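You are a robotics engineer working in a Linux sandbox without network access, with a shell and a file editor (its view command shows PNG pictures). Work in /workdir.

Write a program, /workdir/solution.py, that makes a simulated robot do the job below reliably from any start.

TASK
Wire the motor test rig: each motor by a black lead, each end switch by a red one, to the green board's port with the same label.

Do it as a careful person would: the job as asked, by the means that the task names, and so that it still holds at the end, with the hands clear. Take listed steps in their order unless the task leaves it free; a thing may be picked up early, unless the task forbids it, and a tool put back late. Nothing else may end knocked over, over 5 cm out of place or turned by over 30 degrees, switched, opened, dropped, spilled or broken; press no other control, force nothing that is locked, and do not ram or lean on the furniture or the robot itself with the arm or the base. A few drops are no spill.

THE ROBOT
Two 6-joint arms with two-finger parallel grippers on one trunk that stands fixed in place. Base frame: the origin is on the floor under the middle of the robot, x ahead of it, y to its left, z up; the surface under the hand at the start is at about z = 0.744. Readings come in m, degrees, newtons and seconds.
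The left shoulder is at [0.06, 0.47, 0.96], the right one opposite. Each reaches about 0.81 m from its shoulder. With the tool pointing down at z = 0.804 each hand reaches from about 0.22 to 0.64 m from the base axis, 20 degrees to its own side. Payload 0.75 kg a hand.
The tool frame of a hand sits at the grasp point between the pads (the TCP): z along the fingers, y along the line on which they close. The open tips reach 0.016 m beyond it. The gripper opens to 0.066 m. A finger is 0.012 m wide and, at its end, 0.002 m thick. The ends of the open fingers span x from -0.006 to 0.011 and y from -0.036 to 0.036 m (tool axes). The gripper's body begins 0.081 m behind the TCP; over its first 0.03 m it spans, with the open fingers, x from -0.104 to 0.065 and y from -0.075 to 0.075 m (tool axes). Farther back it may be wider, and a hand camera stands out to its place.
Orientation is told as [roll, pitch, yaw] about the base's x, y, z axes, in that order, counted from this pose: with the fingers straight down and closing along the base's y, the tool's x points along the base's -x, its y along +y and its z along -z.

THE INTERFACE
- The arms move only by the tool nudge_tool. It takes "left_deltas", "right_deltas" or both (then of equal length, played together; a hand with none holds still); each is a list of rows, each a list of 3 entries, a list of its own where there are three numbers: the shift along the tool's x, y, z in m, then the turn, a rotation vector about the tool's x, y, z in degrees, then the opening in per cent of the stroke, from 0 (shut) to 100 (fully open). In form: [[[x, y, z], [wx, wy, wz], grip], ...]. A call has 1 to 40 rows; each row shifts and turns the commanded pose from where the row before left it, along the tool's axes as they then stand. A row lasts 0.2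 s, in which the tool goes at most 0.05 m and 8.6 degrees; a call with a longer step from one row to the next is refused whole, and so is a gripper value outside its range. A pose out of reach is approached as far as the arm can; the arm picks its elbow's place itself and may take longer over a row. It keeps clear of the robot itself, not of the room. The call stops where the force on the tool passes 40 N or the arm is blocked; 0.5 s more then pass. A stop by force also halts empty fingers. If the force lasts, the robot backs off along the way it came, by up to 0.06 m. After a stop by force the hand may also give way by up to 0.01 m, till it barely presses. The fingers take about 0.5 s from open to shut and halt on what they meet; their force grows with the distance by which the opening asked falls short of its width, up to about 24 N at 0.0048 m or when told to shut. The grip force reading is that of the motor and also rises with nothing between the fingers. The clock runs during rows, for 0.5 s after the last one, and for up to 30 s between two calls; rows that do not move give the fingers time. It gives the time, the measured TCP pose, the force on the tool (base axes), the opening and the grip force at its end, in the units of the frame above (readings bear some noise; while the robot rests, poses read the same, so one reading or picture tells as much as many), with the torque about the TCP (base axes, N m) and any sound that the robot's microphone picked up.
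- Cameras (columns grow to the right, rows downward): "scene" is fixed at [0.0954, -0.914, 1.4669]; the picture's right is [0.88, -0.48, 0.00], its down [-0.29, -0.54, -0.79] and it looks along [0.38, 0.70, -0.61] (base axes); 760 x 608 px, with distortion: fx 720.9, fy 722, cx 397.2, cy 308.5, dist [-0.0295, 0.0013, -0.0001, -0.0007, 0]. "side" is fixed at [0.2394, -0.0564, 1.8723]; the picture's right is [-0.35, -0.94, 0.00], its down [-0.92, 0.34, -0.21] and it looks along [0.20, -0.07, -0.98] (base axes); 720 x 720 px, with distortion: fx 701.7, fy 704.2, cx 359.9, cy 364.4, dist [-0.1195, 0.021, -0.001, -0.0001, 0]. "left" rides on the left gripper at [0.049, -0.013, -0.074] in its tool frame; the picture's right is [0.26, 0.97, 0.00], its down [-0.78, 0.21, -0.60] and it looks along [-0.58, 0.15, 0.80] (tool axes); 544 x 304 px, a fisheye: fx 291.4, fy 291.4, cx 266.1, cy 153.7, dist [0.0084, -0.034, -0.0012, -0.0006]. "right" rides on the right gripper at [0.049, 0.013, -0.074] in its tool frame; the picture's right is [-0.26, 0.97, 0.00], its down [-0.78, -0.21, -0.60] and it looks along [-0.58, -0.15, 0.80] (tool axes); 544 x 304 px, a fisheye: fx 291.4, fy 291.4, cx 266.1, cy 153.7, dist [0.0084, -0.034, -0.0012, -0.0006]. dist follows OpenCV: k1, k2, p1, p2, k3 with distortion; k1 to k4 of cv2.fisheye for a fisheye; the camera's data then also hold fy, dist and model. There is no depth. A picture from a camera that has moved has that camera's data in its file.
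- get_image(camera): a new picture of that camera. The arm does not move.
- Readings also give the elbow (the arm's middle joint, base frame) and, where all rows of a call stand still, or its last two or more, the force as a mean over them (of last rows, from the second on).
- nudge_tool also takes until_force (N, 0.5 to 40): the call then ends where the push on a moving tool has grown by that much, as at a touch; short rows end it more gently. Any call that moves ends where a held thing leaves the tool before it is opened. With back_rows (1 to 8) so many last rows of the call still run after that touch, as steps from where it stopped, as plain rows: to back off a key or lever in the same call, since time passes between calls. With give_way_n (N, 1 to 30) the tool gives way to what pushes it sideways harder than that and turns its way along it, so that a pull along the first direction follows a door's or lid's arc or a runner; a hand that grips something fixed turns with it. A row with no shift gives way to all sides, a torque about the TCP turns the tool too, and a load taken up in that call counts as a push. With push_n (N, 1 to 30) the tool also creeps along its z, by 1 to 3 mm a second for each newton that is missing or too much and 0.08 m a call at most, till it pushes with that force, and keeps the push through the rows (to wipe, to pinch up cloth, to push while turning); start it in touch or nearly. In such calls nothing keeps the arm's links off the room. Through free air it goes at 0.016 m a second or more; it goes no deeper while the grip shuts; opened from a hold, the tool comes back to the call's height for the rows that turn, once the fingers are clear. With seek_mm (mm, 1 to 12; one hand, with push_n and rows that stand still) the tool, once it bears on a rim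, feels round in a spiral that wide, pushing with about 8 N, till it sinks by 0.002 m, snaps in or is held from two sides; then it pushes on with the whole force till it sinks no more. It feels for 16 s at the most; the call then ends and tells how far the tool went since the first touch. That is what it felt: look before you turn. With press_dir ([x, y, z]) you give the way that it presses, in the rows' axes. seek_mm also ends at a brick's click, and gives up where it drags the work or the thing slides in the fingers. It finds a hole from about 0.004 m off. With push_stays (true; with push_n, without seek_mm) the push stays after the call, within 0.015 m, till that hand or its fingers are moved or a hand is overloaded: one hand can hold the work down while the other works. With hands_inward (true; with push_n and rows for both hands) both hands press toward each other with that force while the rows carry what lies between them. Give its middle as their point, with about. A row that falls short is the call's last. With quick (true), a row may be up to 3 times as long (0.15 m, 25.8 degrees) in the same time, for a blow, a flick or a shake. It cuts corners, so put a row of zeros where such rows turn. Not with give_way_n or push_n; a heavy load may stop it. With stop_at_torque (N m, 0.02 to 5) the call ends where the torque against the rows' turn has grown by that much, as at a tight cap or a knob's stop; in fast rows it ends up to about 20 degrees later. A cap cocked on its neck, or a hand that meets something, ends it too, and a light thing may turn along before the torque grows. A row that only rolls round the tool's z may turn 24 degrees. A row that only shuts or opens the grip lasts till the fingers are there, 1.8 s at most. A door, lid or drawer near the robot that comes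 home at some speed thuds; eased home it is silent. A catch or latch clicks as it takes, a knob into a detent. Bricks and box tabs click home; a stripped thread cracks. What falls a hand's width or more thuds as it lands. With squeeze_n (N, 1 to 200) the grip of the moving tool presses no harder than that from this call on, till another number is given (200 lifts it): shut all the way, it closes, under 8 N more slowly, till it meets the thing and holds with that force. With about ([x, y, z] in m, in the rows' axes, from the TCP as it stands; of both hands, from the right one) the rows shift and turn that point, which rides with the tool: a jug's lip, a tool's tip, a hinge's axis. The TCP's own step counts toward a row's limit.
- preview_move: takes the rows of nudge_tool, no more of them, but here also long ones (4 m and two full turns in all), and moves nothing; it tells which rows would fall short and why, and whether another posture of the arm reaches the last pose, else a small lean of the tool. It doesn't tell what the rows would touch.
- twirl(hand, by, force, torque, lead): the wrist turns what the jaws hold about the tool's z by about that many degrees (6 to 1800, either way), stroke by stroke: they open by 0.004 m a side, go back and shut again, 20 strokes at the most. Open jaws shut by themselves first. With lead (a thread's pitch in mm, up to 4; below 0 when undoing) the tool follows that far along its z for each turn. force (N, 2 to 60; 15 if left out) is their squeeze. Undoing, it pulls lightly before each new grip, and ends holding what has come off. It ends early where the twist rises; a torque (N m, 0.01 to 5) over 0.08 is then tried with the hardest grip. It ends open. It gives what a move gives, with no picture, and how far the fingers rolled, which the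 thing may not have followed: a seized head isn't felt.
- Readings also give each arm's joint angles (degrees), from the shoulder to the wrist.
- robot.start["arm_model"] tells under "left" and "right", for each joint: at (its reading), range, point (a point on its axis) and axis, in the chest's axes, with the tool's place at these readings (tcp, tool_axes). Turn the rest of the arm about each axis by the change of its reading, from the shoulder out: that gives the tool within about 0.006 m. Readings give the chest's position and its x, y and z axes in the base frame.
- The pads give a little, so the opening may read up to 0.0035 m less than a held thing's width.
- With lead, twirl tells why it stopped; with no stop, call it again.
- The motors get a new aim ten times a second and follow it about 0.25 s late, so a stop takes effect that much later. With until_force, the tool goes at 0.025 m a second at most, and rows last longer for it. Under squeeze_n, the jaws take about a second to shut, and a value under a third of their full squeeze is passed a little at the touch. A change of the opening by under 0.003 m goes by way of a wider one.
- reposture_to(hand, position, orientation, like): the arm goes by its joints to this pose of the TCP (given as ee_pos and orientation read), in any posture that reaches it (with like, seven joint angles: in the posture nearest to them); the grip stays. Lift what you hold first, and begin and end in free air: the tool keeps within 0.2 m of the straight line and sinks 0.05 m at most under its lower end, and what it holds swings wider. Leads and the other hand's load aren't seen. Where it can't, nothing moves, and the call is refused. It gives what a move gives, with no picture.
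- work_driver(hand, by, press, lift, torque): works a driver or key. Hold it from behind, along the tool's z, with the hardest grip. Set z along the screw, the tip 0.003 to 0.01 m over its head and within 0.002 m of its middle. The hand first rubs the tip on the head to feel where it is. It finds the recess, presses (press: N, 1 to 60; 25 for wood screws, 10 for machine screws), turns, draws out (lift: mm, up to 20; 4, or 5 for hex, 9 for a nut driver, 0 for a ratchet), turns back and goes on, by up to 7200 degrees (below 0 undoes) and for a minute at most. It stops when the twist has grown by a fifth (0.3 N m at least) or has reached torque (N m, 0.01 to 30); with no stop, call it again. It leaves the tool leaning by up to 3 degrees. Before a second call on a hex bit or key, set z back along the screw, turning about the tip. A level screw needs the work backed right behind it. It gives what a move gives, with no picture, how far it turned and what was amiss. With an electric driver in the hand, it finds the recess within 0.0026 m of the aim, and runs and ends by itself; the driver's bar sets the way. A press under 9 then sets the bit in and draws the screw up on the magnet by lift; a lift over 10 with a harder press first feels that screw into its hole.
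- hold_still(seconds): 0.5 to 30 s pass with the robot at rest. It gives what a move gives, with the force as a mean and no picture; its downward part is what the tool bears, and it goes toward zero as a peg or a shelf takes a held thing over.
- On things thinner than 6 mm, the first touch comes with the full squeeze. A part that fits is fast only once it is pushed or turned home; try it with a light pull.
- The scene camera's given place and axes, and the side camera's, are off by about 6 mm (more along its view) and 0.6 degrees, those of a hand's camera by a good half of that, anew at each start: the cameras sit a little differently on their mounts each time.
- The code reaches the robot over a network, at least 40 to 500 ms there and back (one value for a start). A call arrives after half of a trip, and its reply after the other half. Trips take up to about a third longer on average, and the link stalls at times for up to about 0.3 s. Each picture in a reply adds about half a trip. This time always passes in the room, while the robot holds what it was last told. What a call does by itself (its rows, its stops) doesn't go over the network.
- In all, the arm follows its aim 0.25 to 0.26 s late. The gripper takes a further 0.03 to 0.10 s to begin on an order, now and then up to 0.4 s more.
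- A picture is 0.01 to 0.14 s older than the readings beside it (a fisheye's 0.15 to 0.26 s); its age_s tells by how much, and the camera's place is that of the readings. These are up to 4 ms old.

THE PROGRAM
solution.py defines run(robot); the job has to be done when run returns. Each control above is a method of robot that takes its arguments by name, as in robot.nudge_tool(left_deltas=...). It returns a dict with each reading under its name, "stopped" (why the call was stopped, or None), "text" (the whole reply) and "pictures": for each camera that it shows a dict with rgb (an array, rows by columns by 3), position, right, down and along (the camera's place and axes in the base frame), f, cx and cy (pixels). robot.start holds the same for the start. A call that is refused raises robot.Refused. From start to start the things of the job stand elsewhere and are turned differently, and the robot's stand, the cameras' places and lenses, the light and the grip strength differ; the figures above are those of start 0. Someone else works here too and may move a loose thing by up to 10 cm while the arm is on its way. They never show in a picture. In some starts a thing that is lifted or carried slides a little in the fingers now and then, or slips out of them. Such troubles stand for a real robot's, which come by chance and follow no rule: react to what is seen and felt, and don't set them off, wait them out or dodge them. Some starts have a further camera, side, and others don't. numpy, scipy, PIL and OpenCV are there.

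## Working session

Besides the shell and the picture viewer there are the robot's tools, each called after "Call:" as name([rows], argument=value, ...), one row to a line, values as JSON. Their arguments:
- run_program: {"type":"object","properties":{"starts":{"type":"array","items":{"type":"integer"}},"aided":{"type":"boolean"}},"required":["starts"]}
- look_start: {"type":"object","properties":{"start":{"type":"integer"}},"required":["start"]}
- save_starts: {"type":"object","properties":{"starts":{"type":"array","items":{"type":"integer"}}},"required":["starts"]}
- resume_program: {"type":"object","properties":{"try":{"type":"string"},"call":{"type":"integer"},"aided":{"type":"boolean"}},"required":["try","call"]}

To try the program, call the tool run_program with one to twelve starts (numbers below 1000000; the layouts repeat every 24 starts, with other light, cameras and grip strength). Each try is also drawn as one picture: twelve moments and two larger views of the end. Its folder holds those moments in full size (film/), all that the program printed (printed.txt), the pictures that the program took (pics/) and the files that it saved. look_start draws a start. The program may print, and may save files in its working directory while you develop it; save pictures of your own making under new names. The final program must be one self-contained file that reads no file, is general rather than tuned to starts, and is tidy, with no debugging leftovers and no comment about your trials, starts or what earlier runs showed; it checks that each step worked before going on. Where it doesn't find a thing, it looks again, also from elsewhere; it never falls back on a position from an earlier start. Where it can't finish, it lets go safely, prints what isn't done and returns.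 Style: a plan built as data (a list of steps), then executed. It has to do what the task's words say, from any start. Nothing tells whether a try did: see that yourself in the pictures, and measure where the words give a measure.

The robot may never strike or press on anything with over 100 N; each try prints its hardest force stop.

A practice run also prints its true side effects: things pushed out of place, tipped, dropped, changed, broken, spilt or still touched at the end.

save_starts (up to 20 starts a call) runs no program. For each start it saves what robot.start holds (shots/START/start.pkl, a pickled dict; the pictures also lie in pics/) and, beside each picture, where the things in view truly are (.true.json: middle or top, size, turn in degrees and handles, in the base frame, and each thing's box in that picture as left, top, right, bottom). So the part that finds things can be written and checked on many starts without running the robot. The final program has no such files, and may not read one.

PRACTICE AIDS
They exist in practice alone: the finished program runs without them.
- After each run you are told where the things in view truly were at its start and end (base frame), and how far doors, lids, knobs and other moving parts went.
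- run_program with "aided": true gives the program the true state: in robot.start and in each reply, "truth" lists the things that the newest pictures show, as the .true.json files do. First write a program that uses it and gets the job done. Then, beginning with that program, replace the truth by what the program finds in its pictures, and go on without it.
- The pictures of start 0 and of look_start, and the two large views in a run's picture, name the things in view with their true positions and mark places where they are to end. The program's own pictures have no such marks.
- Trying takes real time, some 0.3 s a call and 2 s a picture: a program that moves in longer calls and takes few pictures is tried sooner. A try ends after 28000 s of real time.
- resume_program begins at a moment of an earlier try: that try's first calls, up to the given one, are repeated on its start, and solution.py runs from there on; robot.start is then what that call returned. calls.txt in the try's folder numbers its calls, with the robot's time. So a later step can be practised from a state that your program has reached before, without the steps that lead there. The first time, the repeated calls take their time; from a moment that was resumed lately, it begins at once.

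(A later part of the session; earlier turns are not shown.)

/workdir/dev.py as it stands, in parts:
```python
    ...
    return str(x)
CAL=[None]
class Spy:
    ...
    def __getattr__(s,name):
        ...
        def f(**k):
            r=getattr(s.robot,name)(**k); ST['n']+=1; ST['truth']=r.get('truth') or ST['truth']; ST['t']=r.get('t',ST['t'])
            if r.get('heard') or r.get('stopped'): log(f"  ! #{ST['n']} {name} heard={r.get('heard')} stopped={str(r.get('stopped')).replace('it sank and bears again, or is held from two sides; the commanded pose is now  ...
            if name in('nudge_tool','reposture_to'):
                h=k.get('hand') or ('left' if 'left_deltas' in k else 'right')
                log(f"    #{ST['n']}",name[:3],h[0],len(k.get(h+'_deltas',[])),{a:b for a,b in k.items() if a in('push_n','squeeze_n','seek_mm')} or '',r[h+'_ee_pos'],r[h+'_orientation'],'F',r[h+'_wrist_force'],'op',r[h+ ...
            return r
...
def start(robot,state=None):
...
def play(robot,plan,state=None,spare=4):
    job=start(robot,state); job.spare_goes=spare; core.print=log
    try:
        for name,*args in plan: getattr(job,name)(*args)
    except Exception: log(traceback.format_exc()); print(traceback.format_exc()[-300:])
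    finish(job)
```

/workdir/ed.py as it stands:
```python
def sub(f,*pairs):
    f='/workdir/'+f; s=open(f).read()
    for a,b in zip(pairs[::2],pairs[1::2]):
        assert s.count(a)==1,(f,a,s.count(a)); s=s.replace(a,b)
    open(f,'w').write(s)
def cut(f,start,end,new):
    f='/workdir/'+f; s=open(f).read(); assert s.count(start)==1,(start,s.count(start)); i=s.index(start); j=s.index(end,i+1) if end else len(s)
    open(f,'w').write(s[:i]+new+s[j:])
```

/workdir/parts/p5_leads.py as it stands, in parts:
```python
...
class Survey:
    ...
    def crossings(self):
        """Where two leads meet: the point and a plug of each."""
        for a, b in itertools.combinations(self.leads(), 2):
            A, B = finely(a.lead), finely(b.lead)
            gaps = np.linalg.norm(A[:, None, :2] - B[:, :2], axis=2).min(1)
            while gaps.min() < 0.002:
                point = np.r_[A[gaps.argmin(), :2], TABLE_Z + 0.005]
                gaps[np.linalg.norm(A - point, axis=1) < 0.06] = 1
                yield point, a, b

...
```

```bash
cd /workdir; python3 stats.py 021_start1/ 021_start3 021_start7 021_start17 021_start22 021_start14 | cut -c1-220; grep -h 'slot#\|   filled' runs/021_start{1,3,7}/log.txt | head -30
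```

```text
== runs/021_start3/log.txt
#45 B212,397 h83>6 LS 63/16/80 P0.29 66/16/74 14/13/57 IN 11/14/69 snap[0,1,-6]
#98 B190,113 h-57>0 LS 62/20/80 P0.1 63/20/62 -3/12/64 IN -0/12/75 snap[0,3,-6]
#153 r95,-397 h-99>11 RS 62/12/67 P-0.15 63/12/70 13/9/51 IN 12/9/51 snap[0,0,-4]
#205 r121,-4 h96>4 RS 60/16/73 P-0.05 61/16/75 6/13/62 IN POP#230 6/14/63 snap[1,0,-5]
#272 r70,-102 h-3>11 STOP:row 4 (right hand): the held thing left  ! the fingers hold no plug ! the lead's other plug isn't found ! the lead's other plug isn't found ! the lead's other plug isn't found
== runs/021_start7/log.txt
#42 B147,-399 h-98>9 RS 62/16/76 P-0.3 62/16/72 12/13/62 IN 11/13/66 snap[2,-1,-5]
#92 B163,-78 h75>3 RS 72/20/80 P-0.15 72/20/76 3/15/64 IN POP#114 2/15/62 snap[0,-1,-6] ! the lead's other plug isn't found ! the lead's other plug isn't found ! the lead's other plug isn't found ! the lead's other plug 
== runs/021_start17/log.txt
#51 B236,-451 h-84>9 RS 63/16/79 P-0.29 64/16/76 19/14/66 IN 20/14/59 21/13/55 snap[-2,1,-6]
#113 B40,-108 h138>3 RS 60/18/78 P-0.08 61/19/78 9/17/67 IN 8/16/70 snap[0,0,-6]
#168 B227,413 h71>6 LS 66/17/83 P0.29 66/16/79 10/13/57 IN 15/14/63 snap[-2,2,-7]
#219 B93,48 h-95>0 RS 63/17/78 P0.15 64/17/80 15/16/67 IN POP#244 18/16/70 snap[0,0,-4] ! the lead's other plug isn't found ! the lead's other plug isn't found ! the lead's other plug isn't found ! the lead's other plug 
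== runs/021_start22/log.txt
#53 B162,-406 h-97>9 RS 61/16/76 P-0.23 61/15/68 20/14/59 IN 19/13/52 25/13/49 25/12/48 33/12/52 snap[0,1,-6]
#125 B156,-67 h74>3 RS 63/16/79 P-0.08 60/16/70 13/14/62 IN 13/14/53 snap[-3,0,-7]
#184 r85,-425 h-96>11 RS 64/18/77 P-0.15 65/17/69 7/15/63 IN 7/14/59 7/14/62 snap[-2,-1,-7]
#247 r95,-111 h73>4 RM DOWN
#277 r132,-103 h79>4 RS 62/17/71 P0.04 64/17/70 12/15/54 IN 12/14/60 snap[-3,0,-7]
#329 r123,386 h92>10 LS 64/18/76 P0.15 65/18/72 5/13/52 IN 5/13/57 snap[-4,2,-7] ! the lead's other plug isn't found ! the lead's other plug isn't found ! the lead's other plug isn't found ! the lead's other plug isn't f
== runs/021_start14/log.txt
#44 B155,-438 h-98>9 RS 61/18/75 P-0.28 60/17/72 15/15/54 IN 15/16/57 snap[0,0,-6]
#94 B169,-84 h73>3 RS 59/19/77 P-0.08 61/19/73 6/15/64 IN 6/14/68 snap[0,0,-5]
#147 B96,407 h107>6 LS 63/15/73 P0.29 64/15/71 10/13/50 IN 8/13/56 snap[-2,2,-6]
#197 B191,115 h-54>0 DOWN ! the fingers hold no plug
#226 B238,113 h-63>0 LS 62/18/78 P0.08 59/17/64 -0/12/61 IN -0/12/69 snap[-2,3,-6]
#276 r148,420 h86>10 LS 61/16/74 P0.16 61/16/70 10/12/54 IN 11/12/55 snap[-2,3,-7]
#326 r116,68 h-110>5 RM DOWN
#357 r121,-56 h-84>5 RS 51/14/75 P-0.02 52/14/71 30/13/57 IN 38/13/60 snap[-4,-4,-7]
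#413 r130,-4 h78>4 RS 63/17/75 P0.02 62/17/69 15/14/53 IN 15/15/65 snap[-4,-5,-7]
#464 r115,-167 h-112>11 RS 60/16/76 P-0.15 63/16/68 29/16/43 14/11/46 IN 28/15/40 56/15/53 59/15/41 81/6/45 59/15/43 76/6/44 58/15/39 79/6/48 DOWN ! the plug sits badly in the fingers
#545 r146,-204 h-103>11 RS 60/10/66 P-0.15 63/10/60 23/8/51 IN 23/7/54 snap[-3,0,-7]
#599 B216,-429 h-103>8 RS 62/16/74 P-0.18 61/16/66 18/14/53 IN 15/13/51 snap[0,0,-5] ! the lead's other plug isn't found ! the lead's other plug isn't found
   slot#248 11 0.73
   slot#252 9 0.36
   filled [3, 4, 11]
   slot#246 11 0.46
   slot#248 11 0.26
   slot#250 11 0.30
   filled [0, 4, 6]
   slot#133 9 0.30
   slot#133 3 0.75
   slot#136 3 0.73
   filled [3]
```

```bash
cd /workdir; ls -d runs/021*; for d in runs/021_*; do echo $d $(stat -c %y $d/log.txt $d/film.png $(ls -tr $d/p[0-9]*.png | head -1) 2>/dev/null | cut -c6-19 | tr '\n' '|'); done; ls -la --time-style=full-iso runs/021_start0 | tail -5; tail -5 runs/021_start0/log.txt; ps aux --sort=-%cpu | head -5; uptime
```

```text
runs/021_start0
runs/021_start1
runs/021_start11
runs/021_start14
runs/021_start17
runs/021_start22
runs/021_start3
runs/021_start4
runs/021_start6
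runs/021_start7
runs/021_start8
runs/021_start9
runs/021_start0 12-22 00:51:23|12-21 19:39:24|
runs/021_start1 12-21 19:57:56|01-01 00:00:00|12-21 19:39:55|
runs/021_start11 12-21 20:10:53|01-01 00:00:00|12-21 19:40:23|
runs/021_start14 12-21 20:14:30|01-01 00:00:00|12-21 19:40:24|
runs/021_start17 12-21 20:05:52|01-01 00:00:00|12-21 19:40:25|
runs/021_start22 12-21 20:09:02|01-01 00:00:00|12-21 19:39:25|
runs/021_start3 12-21 20:03:57|01-01 00:00:00|12-21 19:39:54|
runs/021_start4 12-21 20:15:13|01-01 00:00:00|12-21 19:39:24|
runs/021_start6 12-21 20:13:24|01-01 00:00:00|12-21 19:39:56|
runs/021_start7 12-21 20:01:15|01-01 00:00:00|12-21 19:39:52|
runs/021_start8 12-21 20:21:40|01-01 00:00:00|12-21 19:39:25|
runs/021_start9 12-21 20:18:20|01-01 00:00:00|12-21 19:40:25|
-rw-r--r--  1 agent agent  860221 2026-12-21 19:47:12.182326724 +0000 st148.pkl
-rw-r--r--  1 agent agent  860117 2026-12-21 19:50:03.176619986 +0000 st204.pkl
-rw-r--r--  1 agent agent  860112 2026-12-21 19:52:54.584279439 +0000 st257.pkl
-rw-r--r--  1 agent agent  860006 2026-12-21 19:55:44.872431512 +0000 st314.pkl
-rw-r--r--  1 agent agent  873596 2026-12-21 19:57:59.851847890 +0000 st361.pkl
   break#12928 at[126.5  36.1] from[ -1.6 100.9] nan
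    #12929 nud r 4  [0.3806, -0.2904, 0.902] [22.2, 44.7, 2.6] F [1.7, -0.2, 0.6] op 0.0659 q [30.2, 99.1, 14.2] t 13308.0
    #12930 look r 532 0.75 s0 [0.2 0.  0.1] pinch [  41.1 -106.3  150.5]
   break#12930 at[126.5  36.1] from[125.6  83.1] nan
   break#12930 at[126.5  36.1] from[ -1.6 100.9] nan
USER       PID %CPU %MEM    VSZ   RSS TTY      STAT START   TIME COMMAND
agent     3965 50.0  0.1   7112  4228 ?        R    00:53   0:00 ps aux --sort=-%cpu
agent     3875  2.5  0.0   5908  3264 ?        S    00:53   0:00 bash /dev/fd/3
root      2593  0.6  0.0      0     0 ?        I    Dec21   2:27 [kdamond.0]
 00:53:58 up  8:07,  0 users,  load average: 0.36, 0.31, 0.17
```

```bash
cd /workdir
python3 - <<'E'
from ed import *
sub('parts/p5_leads.py',"gaps[np.linalg.norm(A - point, axis=1) < 0.06] = 1","gaps[np.linalg.norm((A - point)[:, :2], axis=1) < 0.06] = 1")
sub('dev.py',"            r=getattr(s.robot,name)(**k); ST['n']+=1;","            if time.time()-ST['t0']>LIMIT[0] and name!='get_image': raise RuntimeError('watchdog')\n            r=getattr(s.robot,name)(**k); ST['n']+=1;",
"CAL=[None]","CAL=[None]; LIMIT=[4200]",
"    job=start(robot,state); job.spare_goes","    import threading; t=threading.Timer(LIMIT[0]+200,lambda: os._exit(3)); t.daemon=True; t.start()\n    job=start(robot,state); job.spare_goes")
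E
rm -rf runs/021_start0/pics; cd runs/021_start0; ls | grep -E '^[pd][0-9]{4,5}\.' | xargs rm -f; ls | grep -E '^[pd][4-9][0-9]{2}\.' | xargs rm -f; head -c 150000 log.txt > l; mv l log.txt; cd ../..; df -h /workdir | tail -1;  python3 stats.py 021_start0 021_start1 021_start4 021_start6 021_start8 021_start9 | awk '/^==/{p=($2!~/start1[47]/)} p' | sed "s/ ! the lead's other plug isn't found/ NF/g" | cut -c1-200
```

```text
/dev/vda        252G  4.2G   77G   6% /
== runs/021_start0/log.txt
#55 B85,378 h103>6 LS 63/16/71 P0.29 65/16/78 12/11/63 IN 13/11/59 snap[-1,3,-7]
#106 Be132,59 h-46>0 RS 52/20/72 P0.08 52/19/75 3/15/56 IN 5/17/66 15/15/61 snap[-2,-2,-7]
#172 B216,-409 h-90>9 RS 62/16/76 P-0.29 63/16/72 19/14/56 IN 20/15/55 snap[0,0,-6]
#222 B179,-87 h72>3 RS 62/20/78 P-0.08 62/19/75 6/17/68 IN 7/16/54 snap[-1,0,-7]
#279 r125,432 h90>10 LS 65/16/74 P0.15 64/16/69 12/12/46 12/12/46 IN 11/13/48 1/15/56 snap[3,0,-7]
#332 r98,78 h120>5 RM DOWN POP#344
== runs/021_start1/log.txt
#51 r154,-258 h-113>11 RS 61/18/77 P-0.15 64/18/72 9/14/62 IN 8/16/52 snap[-3,-3,-7]
#105 r213,5 h37>4 RS 61/16/76 P0.03 64/16/78 11/14/66 IN 9/15/62 snap[0,-1,-6]
#160 B218,-438 h-99>9 RS 62/17/81 P-0.3 61/17/68 11/15/60 IN 10/15/64 snap[-2,1,-7]
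#210 B216,-118 h43>3 RS 67/17/78 P-0.14 67/17/69 11/13/60 IN POP#232 14/13/63 snap[0,0,-4]
#272 B-27,-253 h-18>9 ! the plug can't be reached
#289 B-27,-253 h-16>9 ! the plug can't be reached
#306 B-27,-253 h-17>9 ! the plug can't be reached
#323 B-27,-253 h-16>9 ! the plug can't be reached
== runs/021_start11/log.txt
#39 r114,324 h88>10 LS 62/16/80 P0.17 65/16/78 11/14/65 IN 10/14/60 snap[-3,1,-7]
#90 r93,-17 h-99>5 RM DOWN
#119 r127,27 h-98>5 LS 62/18/76 P-0.02 63/18/80 6/14/57 IN 6/14/66 snap[-3,2,-7]
#169 B201,436 h86>6 LS 64/16/80 P0.29 66/16/76 14/13/58 IN 15/14/66 snap[-3,1,-7]
#223 B148,68 h-82>0 LS 62/17/81 P0.1 61/16/77 8/14/70 IN 7/13/69 10/12/60 snap[-2,3,-7]
#288 r98,-359 h-95>11 RS 62/16/79 P-0.15 63/16/71 11/14/61 IN 11/14/53 snap[0,0,-5]
#341 r126,18 h90>4 RS 62/19/81 P0.02 61/18/77 19/14/61 IN 20/15/64 snap[0,-3,-6] POP#376
#407 r-58,117 h38>10 LM DOWN
#437 r126,121 h9>10 LS 58/17/78 P0.14 60/18/80 3/14/70 IN POP#460 4/15/69 7/14/73 11/13/71 snap[0,0,-4] POP#501 NF
== runs/021_start4/log.txt
#44 r106,-424 h-94>11 RS 62/16/72 P-0.15 61/16/73 9/14/66 IN 10/14/55 10/14/62 snap[-2,-2,-6]
#106 r140,-47 h93>4 RS 62/17/69 P0.02 62/17/73 27/15/62 IN 27/15/58 snap[0,-1,-6]
#161 B156,-382 h-84>9 RS 62/15/74 P-0.29 60/15/70 16/13/57 IN 18/14/59 snap[0,0,-4]
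#213 B109,-49 h90>3 RS 66/18/79 P-0.08 67/19/77 4/13/63 IN 8/13/72 snap[0,-1,-5]
#268 B174,360 h91>7 LS 63/16/77 P0.24 66/16/75 9/14/71 IN 10/14/58 snap[0,1,-5]
#316 B184,26 h-70>2 LS 67/19/78 P0.01 66/19/72 4/13/61 IN 5/12/69 snap[-2,5,-7]
#372 B167,456 h79>6 LS 60/15/76 P0.29 59/15/72 13/13/61 IN 12/13/69 snap[0,1,-5]
#422 B107,69 h-106>0 LS 64/18/79 P0.09 66/18/74 6/15/69 IN 6/14/73 snap[-1,3,-6]
#474 r112,421 h98>10 LS 64/15/74 P0.15 65/15/68 14/14/51 IN 15/14/54 snap[0,1,-6] NF NF NF NF NF
== runs/021_start6/log.txt
#39 r105,354 h88>10 LS 64/17/80 P0.22 62/17/76 -1/12/56 IN 7/12/76 snap[0,3,-6]
#91 r95,-4 h-112>5 ! the fingers hold no plug
#120 r94,-10 h-113>5 STOP:row 1 (right hand): the force on the too ! the fingers hold no plug
#151 r94,-15 h-108>5 RS 62/17/71 P0.02 69/18/73 21/13/55 IN 17/14/61 snap[-3,1,-8]
#204 r91,-444 h-98>11 RS 65/15/77 P-0.3 66/15/76 19/13/61 IN 21/14/59 snap[-1,1,-7]
#255 r45,-114 h170>4 RS 62/19/68 P0.02 63/19/74 11/14/52 IN 13/14/58 snap[0,1,-5]
#306 B140,-392 h-83>9 RS 62/15/80 P-0.29 65/16/72 15/13/67 IN 17/14/54 snap[-3,1,-6]
#357 B101,-47 h95>3 RS 63/20/80 P-0.09 63/19/75 29/17/59 IN 35/16/66 snap[0,-1,-5]
#409 B219,-333 h-98>8 RS 62/16/80 P-0.22 64/16/75 14/17/54 IN 14/15/57 MISS[4,0,-10] 13/16/29 5/10/51 10/9/48 2/7/49 5/10/52 DOWN ! the plug doesn't snap into the port
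#494 B183,-345 h-90>8 RS 63/17/78 P-0.18 64/17/70 17/16/58 IN 14/15/56 snap[-5,1,-7]
#548 B214,-46 h61>1 RS 62/16/75 P-0.01 63/16/76 3/12/54 IN POP#571 7/11/75 snap[0,-1,-6] POP#583 THUD#611
#627 B275,-50 h-80>2 RS 61/16/81 P-0.02 64/16/68 -3/11/42 -4/9/43 DOWN ! the plug sits badly in the fingers
== runs/021_start8/log.txt
#42 r86,350 h94>10 LS 70/16/78 P0.21 70/16/70 13/14/54 IN 13/15/61 snap[0,-1,-5]
#90 r98,-6 h-108>5 LS 65/17/76 P0.02 64/17/74 2/12/53 IN 8/12/57 snap[-2,3,-6]
#145 B182,-413 h-85>9 RS 63/15/79 P-0.31 64/15/76 17/13/62 IN 17/13/66 snap[0,0,-4]
#196 B140,-63 h81>3 RS 69/18/79 P-0.12 72/18/78 10/13/67 IN 14/14/67 snap[0,0,-5]
#247 r97,-403 h-92>11 RS 65/12/78 P-0.12 63/11/70 18/9/60 IN 10/8/65 snap[-3,0,-6]
#300 r103,-88 h118>4 RS 61/17/81 P0.02 63/17/78 14/13/60 IN 14/13/62 15/12/59 MISS[1,8,-11] 16/11/64 snap[0,0,-6]
#378 B220,-366 h-87>8 RS 63/16/82 P-0.22 64/16/79 13/13/65 IN 14/14/70 snap[0,0,-4]
#427 Be182,-37 h15>1 LS 64/16/61 P-0.01 66/15/59 9/11/44 9/12/44 IN 11/12/49 11/12/49 10/12/55 11/12/54 snap[0,3,-6]
#506 B296,293 h34>6 LS 56/16/77 P0.28 54/15/73 9/12/54 IN 10/13/65 snap[-2,3,-7]
#554 B143,69 h-85>0 LS 69/17/78 P0.09 71/16/74 4/13/60 IN 5/13/70 6/12/67 9/11/65 snap[0,1,-5]
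#628 B172,339 h105>7 LS 64/17/75 P0.22 65/16/68 11/15/56 IN POP#651 11/15/59 snap[0,0,-5]
#706 B221,58 h-40>6 LS 62/18/74 P0.26 62/18/73 13/16/62 IN POP#733 14/15/59 snap[-2,2,-7]
#775 B40,338 h120>7 LS 65/16/75 P0.2 66/16/72 2/14/59 IN POP#800 2/13/62 snap[1,0,-5]
#867 B-47,169 h-36>0 LM DOWN
#896 B157,268 h18>0 LM DOWN POP#905
== runs/021_start9/log.txt
#49 r51,441 h102>10 LS 64/15/76 P0.15 65/15/69 26/9/44 26/9/44 IN 25/9/53 snap[0,-1,-5]
#101 r123,56 h-82>5 RS 63/17/77 P0.02 62/16/66 2/13/41 -3/13/42 IN 3/12/68 snap[0,0,-4]
#152 B188,437 h86>6 LS 61/16/76 P0.29 63/16/74 12/14/56 IN 12/15/52 snap[0,1,-6]
#204 B143,68 h-84>0 RS 67/17/78 P0.08 67/16/59 3/12/54 IN 9/12/56 snap[1,1,-6]
#255 B150,-328 h-90>9 RS 63/16/78 P-0.29 64/16/70 10/14/56 IN 9/14/60 snap[1,0,-4]
#306 B144,-70 h85>3 RS 70/20/83 P-0.09 69/20/68 5/14/48 4/14/47 IN 7/14/56 snap[0,0,-6]
#355 r115,-349 h-85>11 RS 64/16/77 P-0.21 64/16/63 16/12/47 16/12/47 IN 17/13/46 -10/8/50 snap[-1,0,-7]
#420 r103,-44 h145>4 ! the fingers hold no plug
#448 r105,-29 h123>4 ! the fingers hold no plug
#475 r108,-16 h115>4 RS 55/17/72 P0.02 55/17/67 7/15/41 -4/14/42 IN 6/14/54 snap[0,0,-5]
#526 B256,-391 h-85>8 RS 64/16/77 P-0.22 63/16/65 16/13/51 IN 17/13/50 snap[-1,-1,-7]
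#578 B211,-38 h52>1 RS 65/17/81 P-0.01 65/17/69 5/14/47 5/14/49 IN POP#603 6/14/60 snap[0,-1,-6] POP#614
#658 B221,44 h-99>2 THUD#660 RM DOWN
#717 B162,-8 h-101>2 RS 59/14/78 P-0.02 61/14/65 18/13/42 -12/8/42 IN 17/13/54 MISS[12,-2,-10] 26/11/53 snap[0,0,-4]
#799 B200,171 h41>7 RS 55/16/79 P0.18 56/16/67 7/11/48 6/11/48 IN POP#821 12/10/50 snap[-2,-3,-6] POP#838
```

```bash
cd /workdir; ls; wc -l parts/*.py dev.py
```

```text
__pycache__
build.sh
core.py
dbg.py
dev.py
ed.py
lib.py
off.py
old
parts
pics
runs
sets.py
shots
solution.py
st1.pkl
start0
stats.py
sv.py
t1.py
t10.py
t2.py
t3.py
t4.py
t5.py
t6.py
t7.py
t8.py
t9.py
v
  197 parts/p1_base.py
  166 parts/p2_models.py
  235 parts/p3_arm.py
   68 parts/p4_find.py
  254 parts/p5_leads.py
  146 parts/p6_room.py
  477 parts/p7_job.py
  137 dev.py
 1680 total
```

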